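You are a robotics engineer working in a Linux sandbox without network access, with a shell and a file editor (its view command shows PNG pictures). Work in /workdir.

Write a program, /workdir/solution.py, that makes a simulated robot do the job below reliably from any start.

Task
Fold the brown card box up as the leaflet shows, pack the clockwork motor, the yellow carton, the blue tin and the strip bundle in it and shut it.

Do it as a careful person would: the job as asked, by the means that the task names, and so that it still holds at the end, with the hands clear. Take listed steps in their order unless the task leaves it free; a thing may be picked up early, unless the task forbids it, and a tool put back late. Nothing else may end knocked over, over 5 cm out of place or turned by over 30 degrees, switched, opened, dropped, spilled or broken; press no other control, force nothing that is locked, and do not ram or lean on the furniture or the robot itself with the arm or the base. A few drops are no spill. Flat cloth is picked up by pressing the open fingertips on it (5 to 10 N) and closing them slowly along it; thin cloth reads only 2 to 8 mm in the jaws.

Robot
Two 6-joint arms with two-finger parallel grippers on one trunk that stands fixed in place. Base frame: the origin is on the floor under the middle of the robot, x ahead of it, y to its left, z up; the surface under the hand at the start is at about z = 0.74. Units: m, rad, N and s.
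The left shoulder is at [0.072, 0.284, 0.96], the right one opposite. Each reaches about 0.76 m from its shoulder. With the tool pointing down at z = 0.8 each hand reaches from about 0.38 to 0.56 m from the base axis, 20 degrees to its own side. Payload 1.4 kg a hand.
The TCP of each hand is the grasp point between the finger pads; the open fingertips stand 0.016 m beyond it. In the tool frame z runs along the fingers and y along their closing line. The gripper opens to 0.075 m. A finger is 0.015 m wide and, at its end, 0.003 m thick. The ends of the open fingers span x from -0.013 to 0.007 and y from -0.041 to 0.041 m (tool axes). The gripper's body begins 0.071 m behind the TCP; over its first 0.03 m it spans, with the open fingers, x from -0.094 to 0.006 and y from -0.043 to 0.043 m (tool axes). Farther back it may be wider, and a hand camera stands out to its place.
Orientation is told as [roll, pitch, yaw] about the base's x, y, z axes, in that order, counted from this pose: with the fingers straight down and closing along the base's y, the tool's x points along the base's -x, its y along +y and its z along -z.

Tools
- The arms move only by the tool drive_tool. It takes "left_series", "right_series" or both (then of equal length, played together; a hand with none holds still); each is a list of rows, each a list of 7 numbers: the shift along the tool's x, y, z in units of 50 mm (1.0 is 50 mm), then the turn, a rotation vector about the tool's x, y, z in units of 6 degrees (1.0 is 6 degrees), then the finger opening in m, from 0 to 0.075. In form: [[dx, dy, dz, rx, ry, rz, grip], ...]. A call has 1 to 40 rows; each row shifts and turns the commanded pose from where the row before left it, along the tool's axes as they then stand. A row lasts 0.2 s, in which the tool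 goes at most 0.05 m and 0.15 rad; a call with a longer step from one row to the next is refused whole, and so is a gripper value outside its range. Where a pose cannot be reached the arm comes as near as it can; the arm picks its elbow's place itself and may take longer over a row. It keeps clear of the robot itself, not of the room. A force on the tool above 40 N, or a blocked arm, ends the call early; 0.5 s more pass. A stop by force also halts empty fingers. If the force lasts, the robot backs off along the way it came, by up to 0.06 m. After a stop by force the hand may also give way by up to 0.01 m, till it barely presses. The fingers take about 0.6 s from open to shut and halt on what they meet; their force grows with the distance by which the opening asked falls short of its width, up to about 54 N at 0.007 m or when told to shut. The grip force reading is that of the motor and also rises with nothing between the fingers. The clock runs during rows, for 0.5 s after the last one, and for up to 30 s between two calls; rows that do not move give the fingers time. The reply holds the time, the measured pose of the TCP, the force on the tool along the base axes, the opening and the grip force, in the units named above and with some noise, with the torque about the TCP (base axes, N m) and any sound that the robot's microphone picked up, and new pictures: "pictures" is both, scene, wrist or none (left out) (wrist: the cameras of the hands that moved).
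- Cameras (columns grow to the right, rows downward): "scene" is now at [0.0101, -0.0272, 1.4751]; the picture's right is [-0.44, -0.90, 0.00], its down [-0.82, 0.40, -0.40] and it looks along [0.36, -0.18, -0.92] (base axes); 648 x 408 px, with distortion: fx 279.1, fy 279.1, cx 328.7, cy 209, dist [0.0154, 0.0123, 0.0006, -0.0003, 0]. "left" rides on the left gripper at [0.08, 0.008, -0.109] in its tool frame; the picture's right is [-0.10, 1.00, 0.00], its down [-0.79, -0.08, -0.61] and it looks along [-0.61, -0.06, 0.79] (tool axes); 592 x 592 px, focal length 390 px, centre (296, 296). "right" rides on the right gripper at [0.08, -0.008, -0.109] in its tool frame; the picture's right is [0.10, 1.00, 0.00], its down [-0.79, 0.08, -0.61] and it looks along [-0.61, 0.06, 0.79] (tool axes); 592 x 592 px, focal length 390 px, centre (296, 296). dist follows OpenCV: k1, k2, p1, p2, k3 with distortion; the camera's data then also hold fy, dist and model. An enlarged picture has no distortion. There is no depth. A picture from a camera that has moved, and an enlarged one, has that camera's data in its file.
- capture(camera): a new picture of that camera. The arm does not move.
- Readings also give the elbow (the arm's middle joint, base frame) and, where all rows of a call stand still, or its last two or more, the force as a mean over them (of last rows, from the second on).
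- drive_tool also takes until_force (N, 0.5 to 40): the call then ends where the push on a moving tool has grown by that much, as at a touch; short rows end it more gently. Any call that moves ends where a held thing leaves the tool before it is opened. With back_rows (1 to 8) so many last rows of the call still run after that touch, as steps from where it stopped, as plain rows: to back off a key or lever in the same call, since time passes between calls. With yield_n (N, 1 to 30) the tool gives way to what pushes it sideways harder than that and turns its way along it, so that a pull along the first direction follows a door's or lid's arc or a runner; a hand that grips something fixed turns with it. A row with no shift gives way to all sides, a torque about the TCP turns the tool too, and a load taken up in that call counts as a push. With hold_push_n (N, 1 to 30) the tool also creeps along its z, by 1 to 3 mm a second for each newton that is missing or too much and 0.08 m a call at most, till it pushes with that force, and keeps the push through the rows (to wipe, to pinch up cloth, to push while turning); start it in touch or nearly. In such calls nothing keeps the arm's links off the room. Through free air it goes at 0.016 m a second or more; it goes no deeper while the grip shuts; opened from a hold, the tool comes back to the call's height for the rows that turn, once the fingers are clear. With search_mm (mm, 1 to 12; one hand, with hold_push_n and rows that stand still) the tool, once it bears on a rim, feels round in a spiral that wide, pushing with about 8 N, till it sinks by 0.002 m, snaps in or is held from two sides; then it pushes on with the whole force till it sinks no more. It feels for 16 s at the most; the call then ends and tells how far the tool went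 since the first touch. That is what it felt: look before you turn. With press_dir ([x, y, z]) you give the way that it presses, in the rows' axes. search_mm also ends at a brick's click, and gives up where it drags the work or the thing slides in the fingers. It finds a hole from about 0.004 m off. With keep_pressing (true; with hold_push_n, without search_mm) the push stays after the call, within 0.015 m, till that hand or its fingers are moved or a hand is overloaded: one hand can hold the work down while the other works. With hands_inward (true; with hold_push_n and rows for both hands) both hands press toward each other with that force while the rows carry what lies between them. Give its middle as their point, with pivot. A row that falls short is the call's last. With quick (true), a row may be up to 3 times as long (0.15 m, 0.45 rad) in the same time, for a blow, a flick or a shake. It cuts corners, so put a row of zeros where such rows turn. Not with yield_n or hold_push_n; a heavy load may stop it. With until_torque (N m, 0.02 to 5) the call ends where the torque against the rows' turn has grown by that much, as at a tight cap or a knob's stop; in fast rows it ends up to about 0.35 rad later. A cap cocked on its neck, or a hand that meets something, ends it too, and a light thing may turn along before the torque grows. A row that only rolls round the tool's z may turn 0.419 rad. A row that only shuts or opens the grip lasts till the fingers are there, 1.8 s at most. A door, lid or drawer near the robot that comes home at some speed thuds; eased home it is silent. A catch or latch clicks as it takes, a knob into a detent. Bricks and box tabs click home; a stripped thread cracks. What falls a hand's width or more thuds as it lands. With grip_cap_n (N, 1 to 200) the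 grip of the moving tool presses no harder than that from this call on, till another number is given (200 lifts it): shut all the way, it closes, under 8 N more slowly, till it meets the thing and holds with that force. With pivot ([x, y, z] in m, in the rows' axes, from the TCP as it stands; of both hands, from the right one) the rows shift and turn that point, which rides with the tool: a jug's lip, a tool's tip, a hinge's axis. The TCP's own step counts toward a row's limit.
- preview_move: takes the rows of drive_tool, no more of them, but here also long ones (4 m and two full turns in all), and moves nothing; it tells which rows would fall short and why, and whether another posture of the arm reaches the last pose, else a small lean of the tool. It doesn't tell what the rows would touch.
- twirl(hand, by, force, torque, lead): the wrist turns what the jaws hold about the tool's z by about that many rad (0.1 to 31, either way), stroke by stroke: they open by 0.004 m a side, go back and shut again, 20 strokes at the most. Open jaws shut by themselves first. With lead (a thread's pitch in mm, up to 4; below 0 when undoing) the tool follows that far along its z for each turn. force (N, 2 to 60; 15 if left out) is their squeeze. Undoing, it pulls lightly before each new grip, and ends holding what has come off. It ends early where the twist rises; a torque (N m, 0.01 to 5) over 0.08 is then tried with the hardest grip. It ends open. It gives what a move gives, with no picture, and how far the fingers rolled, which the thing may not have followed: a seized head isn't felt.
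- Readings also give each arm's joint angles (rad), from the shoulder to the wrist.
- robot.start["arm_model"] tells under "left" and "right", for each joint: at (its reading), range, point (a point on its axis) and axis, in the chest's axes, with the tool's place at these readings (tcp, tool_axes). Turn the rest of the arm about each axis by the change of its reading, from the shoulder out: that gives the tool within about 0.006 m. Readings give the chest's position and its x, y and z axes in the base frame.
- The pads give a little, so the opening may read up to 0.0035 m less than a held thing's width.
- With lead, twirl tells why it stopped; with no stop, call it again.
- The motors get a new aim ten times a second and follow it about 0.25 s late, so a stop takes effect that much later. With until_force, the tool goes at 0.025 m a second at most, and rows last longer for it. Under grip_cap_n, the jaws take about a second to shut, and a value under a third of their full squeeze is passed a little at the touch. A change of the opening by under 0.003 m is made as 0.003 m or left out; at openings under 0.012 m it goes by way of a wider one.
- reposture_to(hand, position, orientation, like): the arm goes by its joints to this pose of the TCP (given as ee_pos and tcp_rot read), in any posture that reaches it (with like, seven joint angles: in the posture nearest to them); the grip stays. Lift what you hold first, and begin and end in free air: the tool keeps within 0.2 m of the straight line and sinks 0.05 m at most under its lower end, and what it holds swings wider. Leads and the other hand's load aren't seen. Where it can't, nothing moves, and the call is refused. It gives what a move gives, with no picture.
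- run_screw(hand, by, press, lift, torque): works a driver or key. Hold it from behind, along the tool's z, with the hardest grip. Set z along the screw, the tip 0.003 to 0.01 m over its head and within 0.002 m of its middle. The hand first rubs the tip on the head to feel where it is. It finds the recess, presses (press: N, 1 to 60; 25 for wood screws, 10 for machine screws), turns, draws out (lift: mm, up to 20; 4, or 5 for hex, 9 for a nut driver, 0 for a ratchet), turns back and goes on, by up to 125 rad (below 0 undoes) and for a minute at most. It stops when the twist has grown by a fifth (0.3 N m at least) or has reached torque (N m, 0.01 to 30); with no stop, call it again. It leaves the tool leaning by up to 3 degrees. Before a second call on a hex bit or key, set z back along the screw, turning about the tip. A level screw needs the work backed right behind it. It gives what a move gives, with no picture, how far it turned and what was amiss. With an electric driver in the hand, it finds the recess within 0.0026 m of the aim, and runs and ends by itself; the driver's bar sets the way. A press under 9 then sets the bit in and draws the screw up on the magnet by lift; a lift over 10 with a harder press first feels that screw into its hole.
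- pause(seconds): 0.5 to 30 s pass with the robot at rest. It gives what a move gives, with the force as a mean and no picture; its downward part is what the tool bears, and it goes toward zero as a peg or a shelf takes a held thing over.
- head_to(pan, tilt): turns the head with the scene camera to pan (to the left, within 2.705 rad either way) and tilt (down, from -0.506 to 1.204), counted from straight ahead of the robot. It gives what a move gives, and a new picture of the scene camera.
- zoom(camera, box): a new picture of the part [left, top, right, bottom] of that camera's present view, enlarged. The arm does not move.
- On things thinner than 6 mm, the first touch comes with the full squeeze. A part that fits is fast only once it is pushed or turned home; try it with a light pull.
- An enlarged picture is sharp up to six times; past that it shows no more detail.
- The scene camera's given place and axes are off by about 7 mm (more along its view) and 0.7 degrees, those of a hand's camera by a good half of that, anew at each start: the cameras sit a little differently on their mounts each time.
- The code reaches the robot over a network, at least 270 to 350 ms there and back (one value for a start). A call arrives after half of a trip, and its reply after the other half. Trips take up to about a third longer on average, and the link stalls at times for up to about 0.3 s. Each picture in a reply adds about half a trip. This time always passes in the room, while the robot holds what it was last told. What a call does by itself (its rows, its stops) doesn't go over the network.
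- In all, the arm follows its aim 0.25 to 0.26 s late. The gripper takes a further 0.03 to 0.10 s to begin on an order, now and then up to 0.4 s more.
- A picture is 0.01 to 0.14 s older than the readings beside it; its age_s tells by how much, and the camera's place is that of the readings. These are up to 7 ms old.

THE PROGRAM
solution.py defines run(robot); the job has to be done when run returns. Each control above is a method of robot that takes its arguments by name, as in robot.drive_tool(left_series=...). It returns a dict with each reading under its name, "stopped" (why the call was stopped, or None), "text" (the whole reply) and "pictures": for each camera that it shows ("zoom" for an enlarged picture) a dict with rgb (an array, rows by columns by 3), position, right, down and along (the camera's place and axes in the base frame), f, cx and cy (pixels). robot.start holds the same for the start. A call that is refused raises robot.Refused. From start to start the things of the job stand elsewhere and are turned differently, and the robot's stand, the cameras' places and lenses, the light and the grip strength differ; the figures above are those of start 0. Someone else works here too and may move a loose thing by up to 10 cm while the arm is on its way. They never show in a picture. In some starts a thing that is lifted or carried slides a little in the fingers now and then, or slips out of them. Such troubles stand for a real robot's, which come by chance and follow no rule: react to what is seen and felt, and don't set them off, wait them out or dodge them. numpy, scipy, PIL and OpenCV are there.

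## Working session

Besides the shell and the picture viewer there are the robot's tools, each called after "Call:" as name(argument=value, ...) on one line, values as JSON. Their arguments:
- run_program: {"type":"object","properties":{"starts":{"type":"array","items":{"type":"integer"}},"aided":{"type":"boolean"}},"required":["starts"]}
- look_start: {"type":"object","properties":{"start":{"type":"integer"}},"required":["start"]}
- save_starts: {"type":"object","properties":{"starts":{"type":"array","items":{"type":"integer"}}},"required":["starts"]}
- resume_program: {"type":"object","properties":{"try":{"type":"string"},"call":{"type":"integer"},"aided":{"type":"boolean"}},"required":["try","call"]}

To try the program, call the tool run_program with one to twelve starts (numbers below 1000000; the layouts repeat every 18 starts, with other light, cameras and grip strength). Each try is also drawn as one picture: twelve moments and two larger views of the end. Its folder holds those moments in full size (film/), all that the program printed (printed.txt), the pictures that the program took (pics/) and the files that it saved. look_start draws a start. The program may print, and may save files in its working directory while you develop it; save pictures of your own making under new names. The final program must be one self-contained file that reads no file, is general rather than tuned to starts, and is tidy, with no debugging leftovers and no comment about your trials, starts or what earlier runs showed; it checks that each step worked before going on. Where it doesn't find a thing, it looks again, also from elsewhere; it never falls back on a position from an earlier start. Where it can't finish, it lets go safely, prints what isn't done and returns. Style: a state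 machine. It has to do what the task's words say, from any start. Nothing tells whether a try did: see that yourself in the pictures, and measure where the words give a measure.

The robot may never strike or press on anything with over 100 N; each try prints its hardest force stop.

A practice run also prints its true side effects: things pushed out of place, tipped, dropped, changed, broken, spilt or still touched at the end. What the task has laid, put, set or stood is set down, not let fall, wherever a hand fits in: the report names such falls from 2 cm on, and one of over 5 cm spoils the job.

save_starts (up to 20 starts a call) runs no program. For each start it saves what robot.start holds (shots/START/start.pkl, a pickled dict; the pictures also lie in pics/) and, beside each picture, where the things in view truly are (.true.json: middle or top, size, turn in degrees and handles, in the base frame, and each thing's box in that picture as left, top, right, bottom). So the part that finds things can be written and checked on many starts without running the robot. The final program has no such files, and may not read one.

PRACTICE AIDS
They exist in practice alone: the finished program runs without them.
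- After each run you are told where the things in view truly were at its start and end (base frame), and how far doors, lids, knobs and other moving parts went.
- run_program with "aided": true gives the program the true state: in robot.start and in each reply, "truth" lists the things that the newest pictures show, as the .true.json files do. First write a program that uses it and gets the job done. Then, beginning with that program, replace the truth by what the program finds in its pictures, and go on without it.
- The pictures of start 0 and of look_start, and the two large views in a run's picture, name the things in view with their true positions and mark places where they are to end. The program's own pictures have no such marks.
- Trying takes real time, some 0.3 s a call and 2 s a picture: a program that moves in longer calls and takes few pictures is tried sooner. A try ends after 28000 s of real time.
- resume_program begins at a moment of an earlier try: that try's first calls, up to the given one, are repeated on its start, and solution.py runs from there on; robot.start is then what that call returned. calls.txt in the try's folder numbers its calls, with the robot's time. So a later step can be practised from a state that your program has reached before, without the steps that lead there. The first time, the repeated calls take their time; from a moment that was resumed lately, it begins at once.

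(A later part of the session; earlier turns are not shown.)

```bash
cd /workdir && cat prog/3_see.py; cat prog/dev.py; cat mk.sh st.sh fails.sh
```

```text
# ---------------------------------------------------------------- pictures

LEAFLET = 0.185


class View:
    """A picture with its camera. The rows of axes are the picture's right, its down and its line of sight."""

    def __init__(self, picture, gain):
        self.rgb = np.asarray(picture['rgb'], np.float32) * np.float32(gain)
        self.position = np.array(picture['position'], float)
        self.axes = matrix(rotvec(np.array([picture[k] for k in ('right', 'down', 'along')], float)))
        self.focal = np.array([picture['f'], picture.get('fy', picture['f'])])
        self.centre = np.array([picture['cx'], picture['cy']], float)
        self.dist = picture.get('dist')
        self.size = np.array(self.rgb.shape[1::-1])

    def moved(self, change):
        view = object.__new__(View)
        view.__dict__.update(self.__dict__, position=self.position + change[:3], axes=self.axes @ matrix(change[3:6]).T)
        return view

    def project(self, points):
        local = (points - self.position) @ self.axes.T
        xy = local[..., :2] / np.maximum(local[..., 2:], 1e-3)
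        if self.dist is not None:
            k1, k2, p1, p2, k3 = self.dist
            x, y = xy[..., 0], xy[..., 1]
            r2 = x * x + y * y
            radial = 1 + r2 * (k1 + r2 * (k2 + r2 * k3))
            xy = np.stack([x * radial + 2 * p1 * x * y + p2 * (r2 + 2 * x * x), y * radial + p1 * (r2 + 2 * y * y) + 2 * p2 * x * y], -1)
        return self.centre + self.focal * xy

    def ray(self, pixel):
        return unit(np.r_[(np.asarray(pixel) - self.centre) / self.focal, 1.0] @ self.axes)

    def shows(self, pixels, margin=3):
        return ((pixels > margin) & (pixels < self.size - margin)).all(-1)

    def sample(self, pixels):
        at = np.clip(pixels - 0.5, -9, 2000).astype(np.float32)
        return cv2.remap(self.rgb, at[..., 0], at[..., 1], cv2.INTER_LINEAR)


def white_balance(camera, picture):
    """Gains that turn grey things grey: the walls and arms for the head camera, the gripper's body for a hand's."""
    rgb = np.asarray(picture['rgb'], float)
    pixels = rgb.reshape(-1, 3)
    bright = pixels.sum(1) > np.percentile(pixels.sum(1), 75)
    grey = np.median(pixels[bright], 0) if camera == 'scene' else rgb[510:, 130:460].mean((0, 1))
    return grey.mean() / grey


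def warmth(rgb):
    """About 0.16 on the brown card, 0 on the robot and -0.1 on the table."""
    return (rgb[..., 0] - rgb[..., 2]) / (rgb.sum(-1) + 10)


def is_card(rgb):
    red, green, blue = np.moveaxis(rgb, -1, 0)
    return (warmth(rgb) > 0.09) & (warmth(rgb) < 0.27) & (green > blue + 0.25 * (red - blue)) & (green < red + 3)


def is_table(rgb):
    red, green, blue = np.moveaxis(rgb, -1, 0)
    return (warmth(rgb) < -0.045) & (green > red + 0.3 * (blue - red))


def table_grid(cell, x_range=(0.05, 0.85), y_range=(-0.75, 0.7), height=0.0):
    x, y = np.meshgrid(np.arange(*x_range, cell), np.arange(*y_range, cell), indexing='ij')
    return np.stack([x, y, np.full_like(x, TABLE + height)], -1)


def find_blank(view, cell=0.006):
    """The flat blank's place, roughly, by laying its outline over the table seen from above."""
    grid = table_grid(cell, (-0.3, 1.15), (-0.8, 0.8))
    rgb = view.sample(view.project(grid))
    evidence = is_card(rgb).astype(np.float32) - (warmth(rgb) < -0.04)
    half = int(0.37 / cell)
    best = (0.0, None)
    for yaw in range(0, 360, 3):
        mask = np.zeros((2 * half + 1,) * 2, np.uint8)
        for panel in PANELS.values():
            corners = np.array(panel[3]) @ turn(Z, yaw)[:2, :2].T / 1000 / cell + half
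            cv2.fillPoly(mask, [np.round(corners[:, ::-1] * 16).astype(np.int32)], 1, shift=4)
        pattern = 2.0 * mask - cv2.dilate(mask, np.ones((7, 7), np.uint8))
        score = cv2.matchTemplate(evidence, pattern.astype(np.float32), cv2.TM_CCORR) / mask.sum()
        i, j = np.unravel_index(score.argmax(), score.shape)
        if score[i, j] > best[0]:
            best = (score[i, j], Box(*grid[i + half, j + half, :2], yaw))
    return best[1] if best[0] > 0.55 else None


def blank_outline(box):
    points = np.vstack([EDGES[name][0] for name in PANELS])
    normals = np.vstack([EDGES[name][1] for name in PANELS])
    free = ~np.any([inside(panel[3], points + 4 * normals) for panel in PANELS.values()], 0)
    return box.on('base', np.c_[points[free], np.full(free.sum(), CARD)]), np.c_[normals[free], np.zeros(free.sum())] @ box.R.T


def image_normals(view, points, outward, tangent):
    pixels = view.project(points)
    along = view.project(points + 0.001 * tangent) - pixels
    normals = along[:, ::-1] * [1, -1] / (np.linalg.norm(along, axis=1, keepdims=True) + 1e-9)
    return pixels, normals * np.sign(((view.project(points + 0.001 * outward) - pixels) * normals).sum(1, keepdims=True))


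def card_rim(view, pixels, normals, reach):
    """Along each normal, the place where card gives way to table, and whether there is one."""
    steps = np.arange(-reach - 4, reach + 10.1, 0.5)
    rgb = view.sample(pixels[:, None] + normals[:, None] * steps[:, None])
    warm = warmth(rgb)
    fall = -ndimage.gaussian_filter1d(rgb[..., 0] - rgb[..., 2], 1.5, axis=1, order=1)
    fits = (np.roll(warm, 6, 1) > 0.09) & (np.min([np.roll(warm, -k, 1) for k in (6, 10, 14, 19)], 0) < -0.035)
    score = np.where(fits & (np.abs(steps) <= reach), fall, 0)
    rows, k = np.arange(len(pixels)), np.clip(score.argmax(1), 1, len(steps) - 2)
    before, peak, after = fall[rows, k - 1], fall[rows, k], fall[rows, k + 1]
    offset = steps[k] + 0.5 * np.clip((before - after) / (2 * (before - 2 * peak + after) - 1e-9), -1, 1)
    return pixels + normals * offset[:, None], (score[rows, k] > 1.5) & view.shows(pixels)


def locate_camera(view, box, reaches, spread):
    """Shift and turn of the camera that lay the flat blank's outline on the picture, with their weight matrix."""
    points, outward = blank_outline(box)
    change = np.zeros(6)
    for reach in reaches:
        pixels, normals = image_normals(view.moved(change), points, outward, np.cross(Z, outward))
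        rim, found = card_rim(view, pixels, normals, reach)
        if found.sum() < 40:
            return None

        def misfit(x):
            return np.r_[((view.moved(x).project(points[found]) - rim[found]) * normals[found]).sum(1), x / spread]

        fit = least_squares(misfit, change, loss='cauchy', f_scale=max(reach / 5, 0.6), x_scale=0.002, max_nfev=12)
        change = fit.x
    if np.percentile(np.abs(fit.fun), 70) > 0.8:
        return None
    return change, fit.jac[:-6].T @ fit.jac[:-6]


def table_extent(view, cell=0.002):
    """The table's near edge (x) and its left end (y). An edge that the robot's own plate hides counts as lying under it."""
    grid = table_grid(cell, y_range=(-0.9, 0.9))
    blue = cv2.morphologyEx(is_table(view.sample(view.project(grid))).astype(np.uint8), cv2.MORPH_OPEN, np.ones((7, 7), np.uint8))
    labels, _ = ndimage.label(blue)
    seen = (np.bincount(labels.ravel()) > 1500)[labels] & (labels > 0)
    middle = seen[:, np.abs(grid[0, :, 1] + 0.05) < 0.35]
    first = np.percentile(grid[middle.argmax(0)[middle.any(0)], 0, 0], 20)
    return (1.028 * first if first > 0.207 else 0.15), np.percentile(grid[seen][:, 1], 99.9)


def find_leaflet(view, hidden, cell=0.005):
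    """The middle of the leaflet's foot and its yaw: table before it and on both flanks, paper beyond it."""
    grid = table_grid(cell, (0.3, 1.0), (-0.8, 0.7))
    pixels = view.project(grid)
    rgb = view.sample(pixels)
    covered = cv2.remap(hidden.astype(np.uint8), *np.moveaxis(pixels, -1, 0).astype(np.float32), cv2.INTER_NEAREST) > 0
    evidence = np.where(is_table(rgb), 1, np.where(is_card(rgb) | covered, 0, -1)).astype(np.float32)
    offsets = np.stack(np.meshgrid(np.arange(-20, 21), np.arange(-52, 53), indexing='ij'), -1) * cell
    best = (-np.inf, None)
    for yaw in np.arange(-18, 18.1, 1.5):
        beyond, along = np.moveaxis(offsets @ turn(Z, yaw)[:2, :2], -1, 0)
        flank = (np.abs(along) > LEAFLET + 0.015) & (np.abs(along) < LEAFLET + 0.06) & (beyond > 0)
        pattern = (np.abs(beyond) < 0.022) * (3.0 * flank - np.clip(beyond / cell, -1, 1) * (np.abs(along) < LEAFLET))
        score = cv2.matchTemplate(evidence, pattern.astype(np.float32), cv2.TM_CCORR)
        i, j = np.unravel_index(score.argmax(), score.shape)
        if score[i, j] > best[0]:
            best = (score[i, j], Box(*grid[i + 20, j + 52, :2], yaw))
    return best[1]


# ---------------------------------------------------------------- the things to pack

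SIZES = {'clockwork motor': (64, 42, 22), 'yellow carton': (62, 42, 22), 'blue tin': (47, 47, 22), 'strip bundle': (89, 13, 17)}


def colour_of(name, rgb):
    red, green, blue = np.moveaxis(rgb / (rgb.sum(-1, keepdims=True) + 10), -1, 0)
    return {'clockwork motor': (red > 0.42) & (green < 0.275),
            'yellow carton': (blue < 0.175) & (green > 0.33),
            'blue tin': (blue > 0.415) & (red < 0.235) & (green < 0.31),
            'strip bundle': (green > red + 0.07) & (green > blue + 0.05)}[name]


def corners_of(name):
    """A thing's corners round the middle of its foot (mm)."""
    length, width, height = SIZES[name]
    if length == width:
        rim = [(length / 2 * np.cos(a), length / 2 * np.sin(a)) for a in np.arange(16) * np.pi / 8]
    else:
        rim = mirrored([(length / 2, -width / 2), (length / 2, width / 2)])
    return np.array([(x, y, z) for x, y in rim for z in (0, height)])


def rim_of(name):
    """Points round the edge of a thing's top (mm)."""
    top = corners_of(name)[1::2]
    return np.vstack([top + t * (np.roll(top, 1, 0) - top) for t in np.arange(0, 1, len(top) / 32)])


def silhouette(view, points, corner, shape):
    mask = np.zeros(shape, np.uint8)
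    pixels = np.clip(np.round((view.project(points) - corner - 0.5) * 16), -1e5, 1e5).astype(np.int32)
    return cv2.fillConvexPoly(mask, cv2.convexHull(pixels), 1, shift=4)


def spot_thing(view, name, plausible):
    """The largest patch of a thing's colour that lies at a plausible place: that place, and the patch's pixels."""
    scale = view.focal[0] / (view.position[2] - TABLE) / 1000
    mask = colour_of(name, cv2.GaussianBlur(view.rgb, (0, 0), 0.6 + 0.4 * scale)).astype(np.uint8)
    mask = cv2.morphologyEx(mask, cv2.MORPH_OPEN, np.ones((2 + int(1.5 * scale),) * 2, np.uint8))
    labels, count = ndimage.label(cv2.dilate(mask, np.ones((int(36 * scale) + 1,) * 2, np.uint8)))
    labels *= mask
    areas = np.bincount(labels.ravel(), minlength=count + 1)[1:]
    for label in np.argsort(-areas)[:5]:
        pixels = np.argwhere(labels == label + 1)[:, ::-1]
        ray = view.ray(pixels.mean(0) + 0.5)
        distance = (TABLE + SIZES[name][2] / 1500 - view.position[2]) / min(ray[2], -0.05)
        place = view.position + distance * ray
        if areas[label] * (1000 * distance / view.focal[0]) ** 2 > 0.1 * np.prod(SIZES[name][:2]) and plausible(place):
            return place, pixels
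    return None


def measure_thing(view, name, plausible, box):
    """A thing's pose and the share of its outline that is in view, or None. The box's near side may hide a part of it."""
    found = spot_thing(view, name, plausible)
    if found is None:
        return None
    place, pixels = found
    margin = int(0.05 * view.focal[0] / np.linalg.norm(place - view.position)) + 4
    low, high = np.maximum(pixels.min(0) - margin, 0), pixels.max(0) + margin
    rgb = view.rgb[low[1]:high[1], low[0]:high[0]]
    patch = cv2.fillConvexPoly(np.zeros(rgb.shape[:2], np.uint8), cv2.convexHull((pixels - low).astype(np.int32)), 1)
    screened = silhouette(view, box.on('near', PANELS['near'][3] @ np.eye(2, 3)), low, patch.shape)
    fill = np.where(patch, 1.0, np.where(screened, 0.0, np.where(is_table(rgb) | is_card(rgb), -1.0, -0.3)))
    corners = corners_of(name)

    def cover(pose):
        return silhouette(view, Box(*pose).on('base', corners), low, patch.shape)

    def score(pose):
        return float((cover(pose) * fill).sum())

    pose = max((np.r_[place[:2], yaw] for yaw in range(0, 180, 12)), key=score)
    for step in (6, 3, 1.5, 0.7):
        ways = np.diag([0.001, 0.001, 1.0]) @ turn(Z, -pose[2]) * step
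        while (better := max([pose, *(pose + ways), *(pose - ways)], key=score)) is not pose:
            pose = better
    whole = cv2.contourArea(cv2.convexHull(view.project(Box(*pose).on('base', corners)).astype(np.float32)))
    return Box(*pose), float((cover(pose) * patch).sum()) / whole




# ================================================================ dev hooks
import pickle, time, zlib, base64, sys, traceback, os
_log = open('log.txt', 'w', buffering=1)
np.set_printoptions(precision=1, suppress=True, linewidth=200)
def log(*a): print(*a, file=_log)
NAMES = {'left side': 'far', 'right side': 'near', 'left front ear': 'far front ear', 'right front ear': 'near front ear', 'front wall': 'front', 'wall top': 'top', 'inner wall': 'inner',
         'left back ear': 'far back ear', 'right back ear': 'near back ear', 'back wall': 'back', 'lid': 'lid', 'left lid wing': 'far wing', 'right lid wing': 'near wing', 'lid flap': 'flap'}
SHORT = {'far': 'FS', 'near': 'NS', 'far front ear': 'FFE', 'near front ear': 'NFE', 'front': 'FW', 'top': 'WT', 'inner': 'IW', 'far back ear': 'FBE', 'near back ear': 'NBE', 'back': 'BW', 'lid': 'LID', 'far wing': 'FWG', 'near wing': 'NWG', 'flap': 'FL'}
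f0 = lambda v: ' '.join('%.0f' % x for x in v)
class Counted:
    def __init__(s, robot, n=0): s._r, s.n, s.start, s.Refused = robot, n, robot.start, robot.Refused; s.truth = robot.start.get('truth', []); s.t = 0
    def __getattr__(s, name):
        def f(**k):
            s.n += 1; r = getattr(s._r, name)(**k)
            s.truth = r.get('truth', s.truth); s.t = r.get('t', s.t)
            return r
        return f
def truth(rig):
    T = {t['name']: t for t in rig.robot.truth}
    if 'brown card box' not in T: return None
    b = T['brown card box']; pose = np.array([*b['centre'][:2], b['yaw'] % 360])
    B = Box(*pose); g = getattr(rig, 'gauge', None)
    if g is not None:
        a, c = g; B = Box(*(c[:2] + turn(Z, c[2] - a[2])[:2, :2] @ (pose[:2] - a[:2])), pose[2] + c[2] - a[2])
    B.seen = {v: T['brown card box ' + k]['now'] for k, v in NAMES.items() if 'brown card box ' + k in T}; B.tilt = b['tilt']; B.raw = pose
    return B
def tline(rig, only=None):
    T = truth(rig)
    if T is None or rig.box is None: return ''
    last = rig.__dict__.setdefault('last', {}); out = []
    for k in SHORT:
        if k in T.seen and (abs(T.seen[k] - last.get(k, 0)) > 1.5 if only is None else k in only): out.append('%s%.0f' % (SHORT[k], T.seen[k])); last[k] = T.seen[k]
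    return '| %s %.0f%s %s' % (f0(rig.box.local(T.origin)[:2]), (T.pose[2] - rig.box.pose[2] + 180) % 360 - 180, '/%.0f' % T.tilt if T.tilt else '', ' '.join(out))
_move = Rig.move
def move(self, tracks, *a, **k):
    who = sys._getframe(1).f_code.co_name
    try: _move(self, tracks, *a, **k)
    finally:
        B = self.box or AHEAD; out = []
        for h in tracks:
            A = self.arms[h]
            out.append('%s[%s]e[%s]F[%s]%s' % (h[0], f0(B.local(A.p)), f0((A.p - A.goal.p) @ B.R * 1000), f0(A.force @ B.R), 'o%.1f' % (A.opening * 1000) if A.opening > 0.0005 else ''))
        log('    ~' if who == 'travel' else '    .', self.robot.n, *out, tline(self))
        for A in self.arms.values():
            if np.linalg.norm(self.reply.get(A.hand + '_ft_force', 0)) > 29: log('  ft', A.hand, self.reply[A.hand + '_ft_force'])
            if np.linalg.norm(A.force + self.reply.get(A.hand + '_ft_force', -A.force)) > 14: log('  !ODD', A.hand, A.force, self.reply[A.hand + '_ft_force'])
        for line in self.reply['text'].split('\n'):
            if line.strip() and not line.startswith(('t:', 'left_', 'right_', 'chest', 'head pan', 'left joints allow', 'right joints allow', 'stops so far', 'truth')): log('  #', line[:170])
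Rig.move = move
_settle = Rig.settle
def settle(self, hand):
    A = self.arms[hand]; e0 = A.p - A.goal.p; _settle(self, hand); e = (A.p - A.goal.p) * 1000
    log('  !sync' if np.abs(np.r_[e, e0 * 1000]).max() > 7 else '    s', hand[0], f0(e0 * 1000), '->', f0(e))
Rig.settle = settle
_drive = Rig.drive
def drive(self, rows, options):
    stop = _drive(self, rows, options)
    if stop and 'left the tool' in stop: log('    stop', list(rows), stop[:60])
    return stop
Rig.drive = drive
_choose = choose
_room = room; WHY = None
def room(rig, hand, goals, other=None, avoid=NOTHING, handled=NOTHING, load=0.0):
    v = _room(rig, hand, goals, other, avoid, handled, load)
    if WHY is not None:
        arm = rig.arms[hand]
        for k, g in enumerate(goals):
            told, (lies, play) = arm.joints_for(g), ik(hand, g.p, g.R); lim = np.minimum(told - Q_LOW, Q_HIGH - told); T, L = capsules(hand, told, g.grip), capsules(hand, lies, g.grip)
            (b, r), (w, z) = beads(L[2:-4]), beads(L[2:], 9)
            d = {'J%d' % (lim.argmin() + 1): .15 * lim.min(), 'play': .15 * play, 'bend': .15 * (told[2] - FORE_BEND - .15), 'body': min(body_clearance(T), body_clearance(L)), 'low': (b[:, 2] - r).min() - TABLE - .005,
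                 'wall': rig.wall + .02 - (b[:, 1] + r).max(), 'leaf': (leaflet_distance(rig, w) - z).min(), 'avoid': (cKDTree(avoid).query(w, distance_upper_bound=.09)[0] - z).min(), 'arm': 1 if other is None else clearance(np.vstack([T, L]), other) - .01}
            n = min(d, key=d.get); WHY.append((d[n], '%s%s@%d' % (hand[0], n, k)))
    return v
def choose(room_of, *ranges, **k):
    global WHY
    t = time.process_time(); r = _choose(room_of, *ranges, **k); WHY = []; m = room_of(*r); who = sys._getframe(1).f_code.co_name + (':' + min(WHY)[1] if WHY and m < 0.004 else ''); WHY = None
    if m < 0.004 or who not in ('travel', 'looking_at'): log('  ' + ('!' if m < 0.002 else ' ') + 'choose', who, r, '%.0f' % (m * 1000), '%.1fs' % (time.process_time() - t))
    return r
_look = look
def look(rig, *groups):
    t = time.process_time(); a = _look(rig, *groups); names = [n for g in groups for n in g]
    log('  look', rig.robot.n, np.round(rig.box.pose * [1000, 1000, 1]), ' '.join('%s%.0f' % (SHORT[n], a[n]) for n in names), 'm%.0f' % (100 * MIS[0]), tline(rig, names))
    return a
MIS = [0]; _misfit = Sight.misfit
def misfit(self, box): MIS[0] = _misfit(self, box); return MIS[0]
Sight.misfit = misfit
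_cu = check_unmoved
def check_unmoved(rig):
    try: _cu(rig)
    finally:
        if MIS[0] > 0.05: log('  !unmoved m%.0f' % (100 * MIS[0]))
_cal = calibrate
def calibrate(rig, box, shots):
    B = _cal(rig, box, shots); rig.gauge = None; T = truth(rig)
    if T: rig.gauge = (T.raw, B.pose)
    if len(shots) > 1: log('  cal', ''.join((s[0] or 'h')[0] for s in shots), T and (B.pose - T.raw) * [1000, 1000, 1], [(np.degrees(a.offset).round(1), (a.mount[:3] * 1000).round(1)) for a in rig.arms.values()])
    return B
_td = Rig.touch_down
def touch_down(self, hand, goal):
    _td(self, hand, goal); log('    bias', hand, round(self.arms[hand].bias[2] * 1000, 1))
Rig.touch_down = touch_down
_pp = plan_packing; PLACE = []
def true_thing(rig, name):
    T = {t['name']: t for t in rig.robot.truth}.get(name)
    return T and Box(*T['centre'][:2], T['yaw'])
def plan_packing(rig, hand, name, thing):
    t = time.process_time(); hold, put = _pp(rig, hand, name, thing)
    av = np.vstack([raised_card(rig.box), thing_points({o: p for o, p in rig.things.items() if o != name})])
    m = [room(rig, hand, [g, above(g, .08)], avoid=av) * 1000 for g in (widened(grasp_of(name, thing, *hold)), put)]
    g = grasp_of(name, Box(0, 0, 0), *hold); M = put.R @ g.R.T; place = Box(*(put.p - M @ g.p)[:2], np.degrees(np.arctan2(M[1, 0], M[0, 0])))
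    PLACE[:] = [place]
    log('  ' + ('!' if min(m) < 2 or not in_tray(rig, place) else ' ') + 'pack', hand, np.round(thing.pose * [1000, 1000, 1]), hold, 'to', f0(rig.box.local(place.origin)[:2]), round(place.pose[2] - rig.box.pose[2]) % 180,
        'spare %.0f' % tray_room(rig.box.local(place.on('base', rim_of(name)))), 'room', f0(m), '%.1fs' % (time.process_time() - t))
    return hold, put
_mt = measure_thing; RIG = []
def measure_thing(view, name, plausible, box):
    r = _mt(view, name, plausible, box); T = RIG and true_thing(RIG[0], name)
    if r: log('    seen', 'head' if view.position[2] > 1.3 else 'hand', name.split()[1], f0(box.local(r[0].origin)[:2]), round(r[0].pose[2] - box.pose[2]) % 180, 's%.2f' % r[1],
              *(['err', f0((r[0].origin - T.origin)[:2] * 1000), round((r[0].pose[2] - T.pose[2] + 90) % 180 - 90)] if T else []))
    return r
def plain(v):
    if isinstance(v, Box): return ('Box', v.pose, v.angles)
    if isinstance(v, dict): return {k: plain(x) for k, x in v.items()}
    return v
def unplain(v):
    if isinstance(v, tuple) and len(v) == 3 and isinstance(v[0], str) and v[0] == 'Box': return Box(*v[1], v[2])
    if isinstance(v, dict): return {k: unplain(x) for k, x in v.items()}
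    return v
def save(rig, name):
    d = plain({k: v for k, v in rig.__dict__.items() if k not in ('robot', 'reply', 'arms', 'scene')})
    arms = {h: dict(a.__dict__, goal=a.goal.__dict__) for h, a in rig.arms.items()}
    open('state_%02d.txt' % list(STATES).index(name), 'w').write(base64.b64encode(zlib.compress(pickle.dumps((rig.robot.n, name, d, dict(rig.scene.__dict__, rgb=None), arms)))).decode())
def load(robot, text):
    n, name, d, sc, arms = pickle.loads(zlib.decompress(base64.b64decode(text)))
    rig = object.__new__(Rig); rig.misfit = 0; rig.__dict__.update(unplain(d), robot=Counted(robot, n), reply=robot.start, arms={}, scene=object.__new__(View)); rig.scene.__dict__.update(sc)
    for h, a in arms.items():
        rig.arms[h] = object.__new__(Arm); rig.arms[h].__dict__.update(a, goal=Goal(**a['goal']))
    return rig, name
class Stop(Exception): pass
SEEN = set()
def hooked(i, name, st):
    def reached(rig, tries):
        RIG[:] = [rig]
        if name not in SEEN:
            SEEN.add(name); save(rig, name); log('== %d %s call %d t%.0f' % (i, name, rig.robot.n, rig.robot.t))
            if i == 1: log('  room: edge %.3f wall %.2f leaflet' % (rig.edge, rig.wall), rig.leaflet.pose.round(3).tolist(), {k.split()[1]: np.round(v.pose * [1000, 1000, 1]).tolist() for k, v in rig.things.items()})
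            if i >= UNTIL: raise Stop()
        return st.reached(rig, tries)
    def act(rig):
        try: st.act(rig)
        except Exception as e: log('  !FAIL', name, str(e)[:200]); raise
    return State(reached, act, st.then)
STATES.update({n: hooked(i, n, s) for i, (n, s) in enumerate(STATES.items())})
def run(robot):
    try: work(*(load(robot, STATE) if STATE else (Rig(Counted(robot)), 'survey'))); log('== end')
    except Stop: pass
    except Exception: log('  !EXC', *[l for l in traceback.format_exc().split('\n') if l.strip(' ^~')][-7:])
#!/bin/bash
# mk.sh final | mk.sh UNTIL [RUNNO_start STATE_NO]
cd /workdir; cat prog/[1-8]_*.py > solution.py
if [ "$1" != final ]; then cat prog/dev.py >> solution.py; [ -f extra.py ] && cat extra.py >> solution.py; echo "UNTIL = $1" >> solution.py
if [ -n "$2" ]; then R=$(ls -d runs/$2*); echo "STATE = '$(cat $R/state_$(printf %02d $3).txt)'" >> solution.py; echo "$(basename $R) $(grep "^== $3 " $R/log.txt)"; else echo "STATE = None" >> solution.py; fi; fi
python3 -m py_compile solution.py
#!/bin/bash
# st.sh RUN_startS STATE [head]
R=$(ls -d /workdir/runs/$1 /workdir/runs/$1_* 2>/dev/null | head -1); awk -v s="$2" '/^== /{p=($2==s)} p' $R/log.txt | sed -E 's/ d\[[^]]*\]//; s/-0([] ])/0\1/g; s/^ +//' | cut -c1-170 | head -${3:-40}
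#!/bin/bash
# fails.sh RUNNO : failures with the two moves before each (states < 21)
for R in /workdir/runs/$1_start*; do echo "## $(basename $R) $(grep -c '^== end' $R/log.txt) $(tail -1 $R/printed.txt | cut -c1-60) $(grep '^== [0-9]' $R/log.txt | tail -1 | grep -oE 't[0-9]+$')"
awk -v N=${2:-2} -v M=${3:-99} '/^== /{st=$2} /!FAIL|!EXC|leant/{ if (st<M) {for(i=N;i>=1;i--) if (b[(n-i+1)%9]!="") print "   " b[(n-i+1)%9]; print st ":" $0} ; next} /^ +[.~] /{n++; b[n%9]=$0}' $R/log.txt | sed -E 's/-0([] ])/0\1/g; s/ +/ /g; s/a move was cut short: //; s/the force on the tool passed its limit//' | cut -c1-${W:-140} | head -${H:-12}; done
```

```bash
cd /workdir && grep -h "left the tool" runs/*/printed.txt | head -0; for f in runs/0[6-8]*/printed.txt; do awk -v f=$f '/^== /{st=$0} /^!pack/{pk=$0} /FAIL pack/{print f, substr(st,1,30), "|", substr(pk,1,70), "|", substr($0,7,90)}' $f; done | grep -v 084_start86 | sed 's/runs.//; s/.printed.txt//' | tail -50
```

```text
(no output)
```

```bash
cd /workdir && for f in runs/0[6-8]*/log.txt; do awk -v f=$f '/^== /{st=$0} /pack (left|right)/{pk=$0} /FAIL pack/{print f, "|", substr(pk,3,62), "|", substr($0,18,80)}' $f; done | grep -v 084_start86 | sed 's/runs.//; s/.log.txt//' | tail -42; ls runs/084_start86* ; cat runs/084_start86*/printed.txt
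```

```text
065_start5 |  pack left [368. 249.  62.] ([0.36, 0.245, 0.751], 101.0) (0,  | blue tin the jaws did not get the blue tin
066_start0 |  pack right [ 267. -539.   14.] ([0.271, -0.538, 0.751], 14.0) | clockwork motor a finger has landed on the clockwork motor
066_start0 |  pack right [ 266. -539.   14.] ([0.271, -0.538, 0.751], 14.0) | clockwork motor a finger has landed on the clockwork motor
066_start0 |  pack right [ 266. -539.   14.] ([0.271, -0.538, 0.751], 14.0) | clockwork motor a finger has landed on the clockwork motor
066_start0 |  pack right [ 267. -539.   14.] ([0.271, -0.538, 0.751], 14.0) | clockwork motor a finger has landed on the clockwork motor
066_start0 |  pack right [ 266. -539.   15.] ([0.271, -0.538, 0.751], 14.0) | clockwork motor a finger has landed on the clockwork motor
073_start26 |  pack right [ 421. -524.   76.] ([0.425, -0.527, 0.751], 76.0) | clockwork motor the jaws did not get the clockwork motor
073_start28 |  pack right [ 594. -451.   60.] ([0.601, -0.448, 0.751], 62.0) | clockwork motor the jaws did not get the clockwork motor
073_start34 | !pack right [ 187. -372.   57.] ([0.198, -0.368, 0.748], -123. | strip bundle a move was cut short: out of reach
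073_start34 | !pack right [ 189. -371.   56.] ([0.198, -0.368, 0.748], -123. | strip bundle a move was cut short: out of reach
073_start34 | !pack right [ 188. -372.   57.] ([0.198, -0.368, 0.748], -123. | strip bundle a move was cut short: out of reach
073_start34 | !pack right [ 188. -371.   56.] ([0.198, -0.368, 0.748], -123. | strip bundle a move was cut short: out of reach
073_start34 | !pack right [ 188. -371.   56.] ([0.198, -0.368, 0.748], -123. | strip bundle a move was cut short: out of reach
077_start19 |  pack right [ 620. -381.   80.] ([0.619, -0.383, 0.751], -99.0 | clockwork motor a move was cut short: stopped in row 4 (right hand): the held th
077_start19 |  pack right [ 614. -380.   80.] ([0.613, -0.383, 0.751], -100. | clockwork motor the jaws did not get the clockwork motor
077_start19 |  pack right [ 637. -385.   82.] ([0.636, -0.388, 0.751], -98.0 | clockwork motor the jaws did not get the clockwork motor
077_start30 |  pack right [ 649. -410.  164.] ([0.651, -0.41, 0.751], -14.0) | clockwork motor the jaws did not get the clockwork motor
077_start30 |  pack right [ 676. -477.  173.] ([0.678, -0.477, 0.751], -5.0) | clockwork motor a move was cut short: stopped in row 4 (right hand): the held th
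077_start49 | !pack right [ 171. -455.  119.] ([0.183, -0.458, 0.748], 129.0 | strip bundle the thing has met something on its way down
077_start49 | !pack right [ 163. -473.  136.] ([0.179, -0.464, 0.748], 136.0 | strip bundle the thing has met something on its way down
077_start49 | !pack right [ 163. -480.  140.] ([0.179, -0.47, 0.748], 141.0) | strip bundle the thing has met something on its way down
077_start49 | !pack right [ 162. -485.  148.] ([0.179, -0.476, 0.748], 148.0 | strip bundle the thing has met something on its way down
077_start49 | !pack right [ 163. -491.  155.] ([0.18, -0.482, 0.748], 156.0) | strip bundle the thing has met something on its way down
078_start67 | !pack right [ 187. -454.  120.] (180, 40, -16, -22.5) to -71 4 | strip bundle a move was cut short: stopped in row 4 (right hand): the held thing
084_start72 |  pack right [ 270. -536.   15.] (0, 16, 0, 0) to 39 31 0 spare | clockwork motor a finger has landed on the clockwork motor
084_start73 |  pack left [379. 463.  78.] (0, -16, 0, 0) to -39 31 0 spare 1 | yellow carton a finger has landed on the yellow carton
084_start81 |  pack left [358. 218.  69.] (180, -24, 0, 0) to -39 34 0 spare | yellow carton the jaws did not get the yellow carton
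084_start83 | !pack left [630. 296.   0.] (0, -24, 0, 0) to -33 -32 70 spare | blue tin the jaws did not get the blue tin
calls.txt
film
film.png
log.txt
pics
printed.txt
solution.py
state_00.txt
state_01.txt
state_02.txt
state_03.txt
state_04.txt
state_05.txt
state_06.txt
state_07.txt
state_08.txt
state_09.txt
state_10.txt
state_11.txt
state_12.txt
state_13.txt
state_14.txt
state_15.txt
state_16.txt
state_17.txt
state_18.txt
state_19.txt
pack the clockwork motor: the jaws did not get the clockwork motor
pack the yellow carton: a move was cut short: stopped in row 12 (left hand): the held thing left the tool; the commanded pose is now the measured one
pack the yellow carton: a finger has landed on the yellow carton
pack the yellow carton: a finger has landed on the yellow carton
pack the yellow carton: a finger has landed on the yellow carton
pack the yellow carton: a finger has landed on the yellow carton
Not done: pack the yellow carton, pack the blue tin, pack the strip bundle, tuck in the near back ear, tuck in the far back ear, shut the lid, press the lid home.
```

```bash
cd /workdir && ./st.sh 084_start86 18 30; ./st.sh 084_start81 19 28;  ./st.sh 084_start83 20 26; ./st.sh 084_start73 19 18; ./st.sh 084_start72 18 18
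```

```text
== 18 pack the clockwork motor call 419 t1009
look 420 [432.  38. 170.] BW8 LID4 m0 | 0 0 0 LID11
seen head motor -310 438 68 s0.96 err -2 1 -1
pack right [ 658. -448.   58.] (270, -32, 8, 0) to 39 31 0 spare 9 room 41 8 3.1s
~ 423 r[-310 439 74]e[0 1 -2]F[0 0 1]o75.0 | 0 0 0 
seen hand motor -308 440 67 s0.93 err -4 -1 -2
. 425 r[-307 439 9]e[0 0 3]F[0 0 -1]o75.0 | 0 0 0 
. 426 r[-306 439 4]e[2 0 -2]F[0 0 0] | 0 0 0 
. 427 r[-306 439 72]e[2 0 -5]F[1 0 1] | 0 0 0 
. 428 r[-306 439 71]e[2 0 -5]F[1 0 1] | 0 0 0 
!FAIL pack the clockwork motor the jaws did not get the clockwork motor
. 429 l[146 -238 290]e[0 0 0]F[0 0 0]o54.6 r[-305 438 70]e[0 0 -1]F[0 0 0] | 0 0 0 
choose withdraw [0.06, 0.02, 0] 82 0.0s
. 430 r[-274 435 139]e[0 0 -2]F[1 0 1] | 0 0 0 
~ 431 r[13 489 290]e[-1 0 0]F[0 0 0] | 0 0 0 
s r 1 0 0 -> 1 0 -0
look 433 [432.  38. 170.] BW8 LID4 m0 | 0 0 0 LID11
seen head motor -276 382 69 s0.96 err -1 0 -1
pack right [ 635. -388.   59.] (0, -32, -8, 0) to 39 31 0 spare 9 room 36 7 2.9s
~ 436 r[-277 388 78]e[-1 5 2]F[-1 -1 -1]o73.8 | 0 0 0 
seen hand motor -275 384 71 s0.96 err -2 -1 1
. 438 r[-276 385 10]e[-1 0 4]F[0 0 -1]o73.8 | 0 0 0 
. 439 r[-275 384 6]e[0 -1 0]F[0 0 0]o43.1 | 0 0 0 
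. 440 r[-270 385 65]e[6 0 -11]F[0 0 2]o42.8 | 0 0 0 
~ 441 r[41 36 87]e[2 5 -7]F[0 0 2]o42.8 | 0 0 0 
. 442 r[41 30 20]e[1 -1 -1]F[0 0 0]o42.8 | 0 0 0 
. 443 r[41 32 13]e[2 1 6]F[-1 0 -3]o42.8 | 0 0 0 
. 444 r[40 31 13]e[0 0 4]F[-1 0 -1]o51.8 | 0 0 0 
. 445 r[41 32 95]e[1 1 -4]F[0 0 1]o51.8 | 0 0 0 
~ 446 r[15 491 288]e[0 3 -2]F[0 0 1]o51.8 | 0 0 0 
== 19 pack the yellow carton call 419 t988
look 420 [434.  40. 170.] BW8 LID8 m0 | 0 0 0 LID11
seen head carton 106 -162 79 s0.94 err 2 -1 -1
pack left [358. 218.  69.] (180, -24, 0, 0) to -39 34 0 spare 10 room 39 6 10.7s
~ 423 l[105 -165 77]e[-1 -2 2]F[0 1 -1]o71.6 | 0 0 0 
seen hand carton 107 -161 82 s0.91 err 2 -2 1
. 425 l[106 -163 8]e[-1 -1 2]F[0 0 -2]o71.6 | 0 0 0 
. 426 l[108 -162 6]e[1 -1 0]F[0 0 0] | 0 0 0 
. 427 l[109 -162 74]e[2 0 -2]F[0 0 1] | 0 0 0 
. 428 l[109 -162 74]e[2 0 -2]F[0 0 1] | 0 0 0 
!FAIL pack the yellow carton the jaws did not get the yellow carton
. 429 l[109 -162 73]e[1 0 0]F[0 0 0] r[16 491 289]e[0 0 0]F[0 0 0]o71.8 | 0 0 0 
choose withdraw [0.06, 0.02, 0] 34 0.0s
. 430 l[107 -185 146]e[3 1 -2]F[0 0 1] | 0 0 0 
~ 431 l[158 -292 289]e[0 1 -1]F[0 0 1] | 0 0 0 
s l 0 -1 -1 -> 0 -1 -1
look 433 [434.  40. 170.] BW8 LID8 m0 | 0 0 0 LID11
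seen head carton 15 -149 79 s0.94 err 3 -1 0
pack left [446. 189.  69.] (180, -24, 0, 0) to -39 34 0 spare 10 room 42 6 11.4s
~ 436 l[15 -151 77]e[1 -1 2]F[0 0 -1]o74.4 | 0 0 0 
seen hand carton 16 -147 81 s0.94 err 2 -3 2
. 438 l[15 -149 8]e[0 0 2]F[0 0 -1]o74.4 | 0 0 0 
. 439 l[16 -149 6]e[0 -1 0]F[0 0 0]o41.7 | 0 0 0 
. 440 l[18 -150 71]e[2 -1 -5]F[0 0 2]o41.7 | 0 0 0 
~ 441 l[-37 33 94]e[1 -1 0]F[0 0 0]o41.7 | 0 0 0 
. 442 l[-37 35 20]e[1 1 0]F[0 0 0]o41.7 | 0 0 0 
. 443 l[-36 33 11]e[2 -1 4]F[-1 1 -3]o41.6 | 0 0 0 
. 444 l[-40 35 12]e[-2 1 3]F[0 0 -1]o51.6 | 0 0 0 
== 20 pack the blue tin call 444 t1057
look 445 [432.  37. 171.] BW5 LID7 m0 | 2 0 0 LID11
seen head tin -154 -287 9 s0.80 err 5 -1 56
!pack left [630. 296.   0.] (0, -24, 0, 0) to -33 -32 70 spare 13 room 45 2 6.7s
~ 448 l[-152 -286 76]e[1 1 0]F[0 0 0]o72.9 | 2 0 0 
seen hand tin -155 -287 171 s0.83 err 6 -2 38
. 450 l[-155 -288 8]e[0 -1 3]F[0 0 -1]o72.9 | 2 0 0 
. 451 l[-154 -287 4]e[1 0 -1]F[0 0 0] | 2 0 0 
. 452 l[-152 -286 70]e[2 0 -6]F[0 0 1] | 2 0 0 
. 453 l[-152 -287 70]e[3 0 -6]F[1 0 1] | 2 0 0 
!FAIL pack the blue tin the jaws did not get the blue tin
. 454 l[-152 -287 70]e[0 0 1]F[0 0 0] r[25 489 289]e[1 0 0]F[0 0 0]o71.8 | 2 0 0 
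choose withdraw [0.06, 0.02, 0] 57 0.0s
. 455 l[-128 -284 141]e[0 -1 -3]F[0 0 1] | 2 0 0 
~ 456 l[150 -304 290]e[-2 -1 0]F[0 0 0] | 2 0 0 
s l 2 1 0 -> 2 1 -0
look 458 [432.  37. 171.] BW5 LID7 m0 | 2 0 0 LID11
seen head tin -76 -321 105 s0.81 err 6 0 -31
pack left [559. 342.  96.] (210, -8, 0, 0) to -33 -32 130 spare 13 room 36 2 8.2s
~ 461 l[-73 -324 74]e[2 -1 -1]F[0 0 0]o74.7 | 2 0 0 
seen hand tin -72 -321 177 s0.85 err 1 0 41
. 463 l[-71 -324 8]e[-1 -2 3]F[0 0 -1]o74.7 | 2 0 0 
. 464 l[-70 -324 4]e[1 -1 0]F[0 0 0]o47.0 | 2 0 0 
. 465 l[-67 -322 67]e[3 0 -8]F[0 0 2]o47.0 | 2 0 0 
~ 466 l[-30 -34 92]e[1 -2 0]F[0 0 0]o47.0 | 2 0 0 
. 467 l[-31 -32 20]e[0 0 1]F[0 0 0]o47.0 | 2 0 0 
== 19 pack the yellow carton call 431 t1035
look 432 [432.  38. 170.] BW0 LID16 m0 | 0 1 0 LID10
seen head carton 128 -409 88 s0.95 err 0 0 -1
pack left [379. 463.  78.] (0, -16, 0, 0) to -39 31 0 spare 10 room 45 6 4.2s
~ 435 l[127 -406 77]e[-1 1 2]F[0 0 -1]o73.7 | 0 1 0 
seen hand carton 130 -412 91 s0.97 err -1 4 2
. 437 l[120 -416 22]e[-10 -5 17]F[-1 -1 -9]o73.7 | 0 1 0 
!FAIL pack the yellow carton a finger has landed on the yellow carton
. 438 l[120 -415 22]e[0 1 0]F[0 0 0]o73.7 r[13 487 289]e[0 0 0]F[0 0 0]o74.6 | 0 1 0 
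choose withdraw [0.06, 0.02, 0] 127 0.0s
. 439 l[124 -397 97]e[2 1 -3]F[0 0 1]o73.7 | 0 1 0 
~ 440 l[158 -300 288]e[0 -2 -2]F[0 0 1]o73.7 | 0 1 0 
s l 0 2 -2 -> 0 1 -1
look 442 [432.  38. 170.] BW0 LID16 m0 | 0 1 0 LID10
seen head carton 66 -395 85 s0.95 err -1 1 -1
pack left [438. 439.  75.] (0, -16, 0, 0) to -39 31 0 spare 10 room 37 6 3.9s
~ 445 l[67 -393 75]e[1 1 0]F[0 0 0]o73.7 | 0 1 0 
seen hand carton 67 -399 87 s0.97 err -1 4 0
== 18 pack the clockwork motor call 492 t1182
look 493 [432. -39. 170.] BW2 LID12 m1 | 0 2 -1 BW5 LID10
seen head motor 76 517 25 s0.97 err -1 2 1
pack right [ 270. -536.   15.] (0, 16, 0, 0) to 39 31 0 spare 9 room 21 11 2.8s
~ 496 r[79 517 80]e[-1 -2 3]F[1 1 -2]o72.0 | 0 2 -1 
seen hand motor 77 518 23 s1.00 err -1 1 0
. 498 r[79 521 21]e[-2 1 15]F[1 2 -7]o72.0 | 0 2 -1 
!FAIL pack the clockwork motor a finger has landed on the clockwork motor
. 499 l[158 -322 290]e[0 0 0]F[0 0 0]o54.6 r[80 520 22]e[1 -1 1]F[0 0 0]o75.0 | 0 2 -1 
choose withdraw [0.06, 0.02, 0] 69 0.0s
. 500 r[67 514 97]e[3 0 -2]F[0 0 1]o75.0 | 0 2 -1 
~ 501 r[34 414 289]e[0 2 -1]F[0 0 1]o75.0 | 0 2 -1 
s r -1 -2 -1 -> -1 -1 -1
look 503 [432. -39. 170.] BW2 LID12 m1 | 0 2 -1 BW5 LID10
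seen head motor 56 470 21 s0.97 err 0 2 0
pack right [ 298. -493.   11.] (0, 8, 0, 0) to 39 31 0 spare 9 room 23 10 2.0s
~ 506 r[57 472 78]e[-2 0 3]F[0 0 -2]o75.0 | 0 2 -1 
seen hand motor 56 471 20 s0.99 err 0 2 0
```

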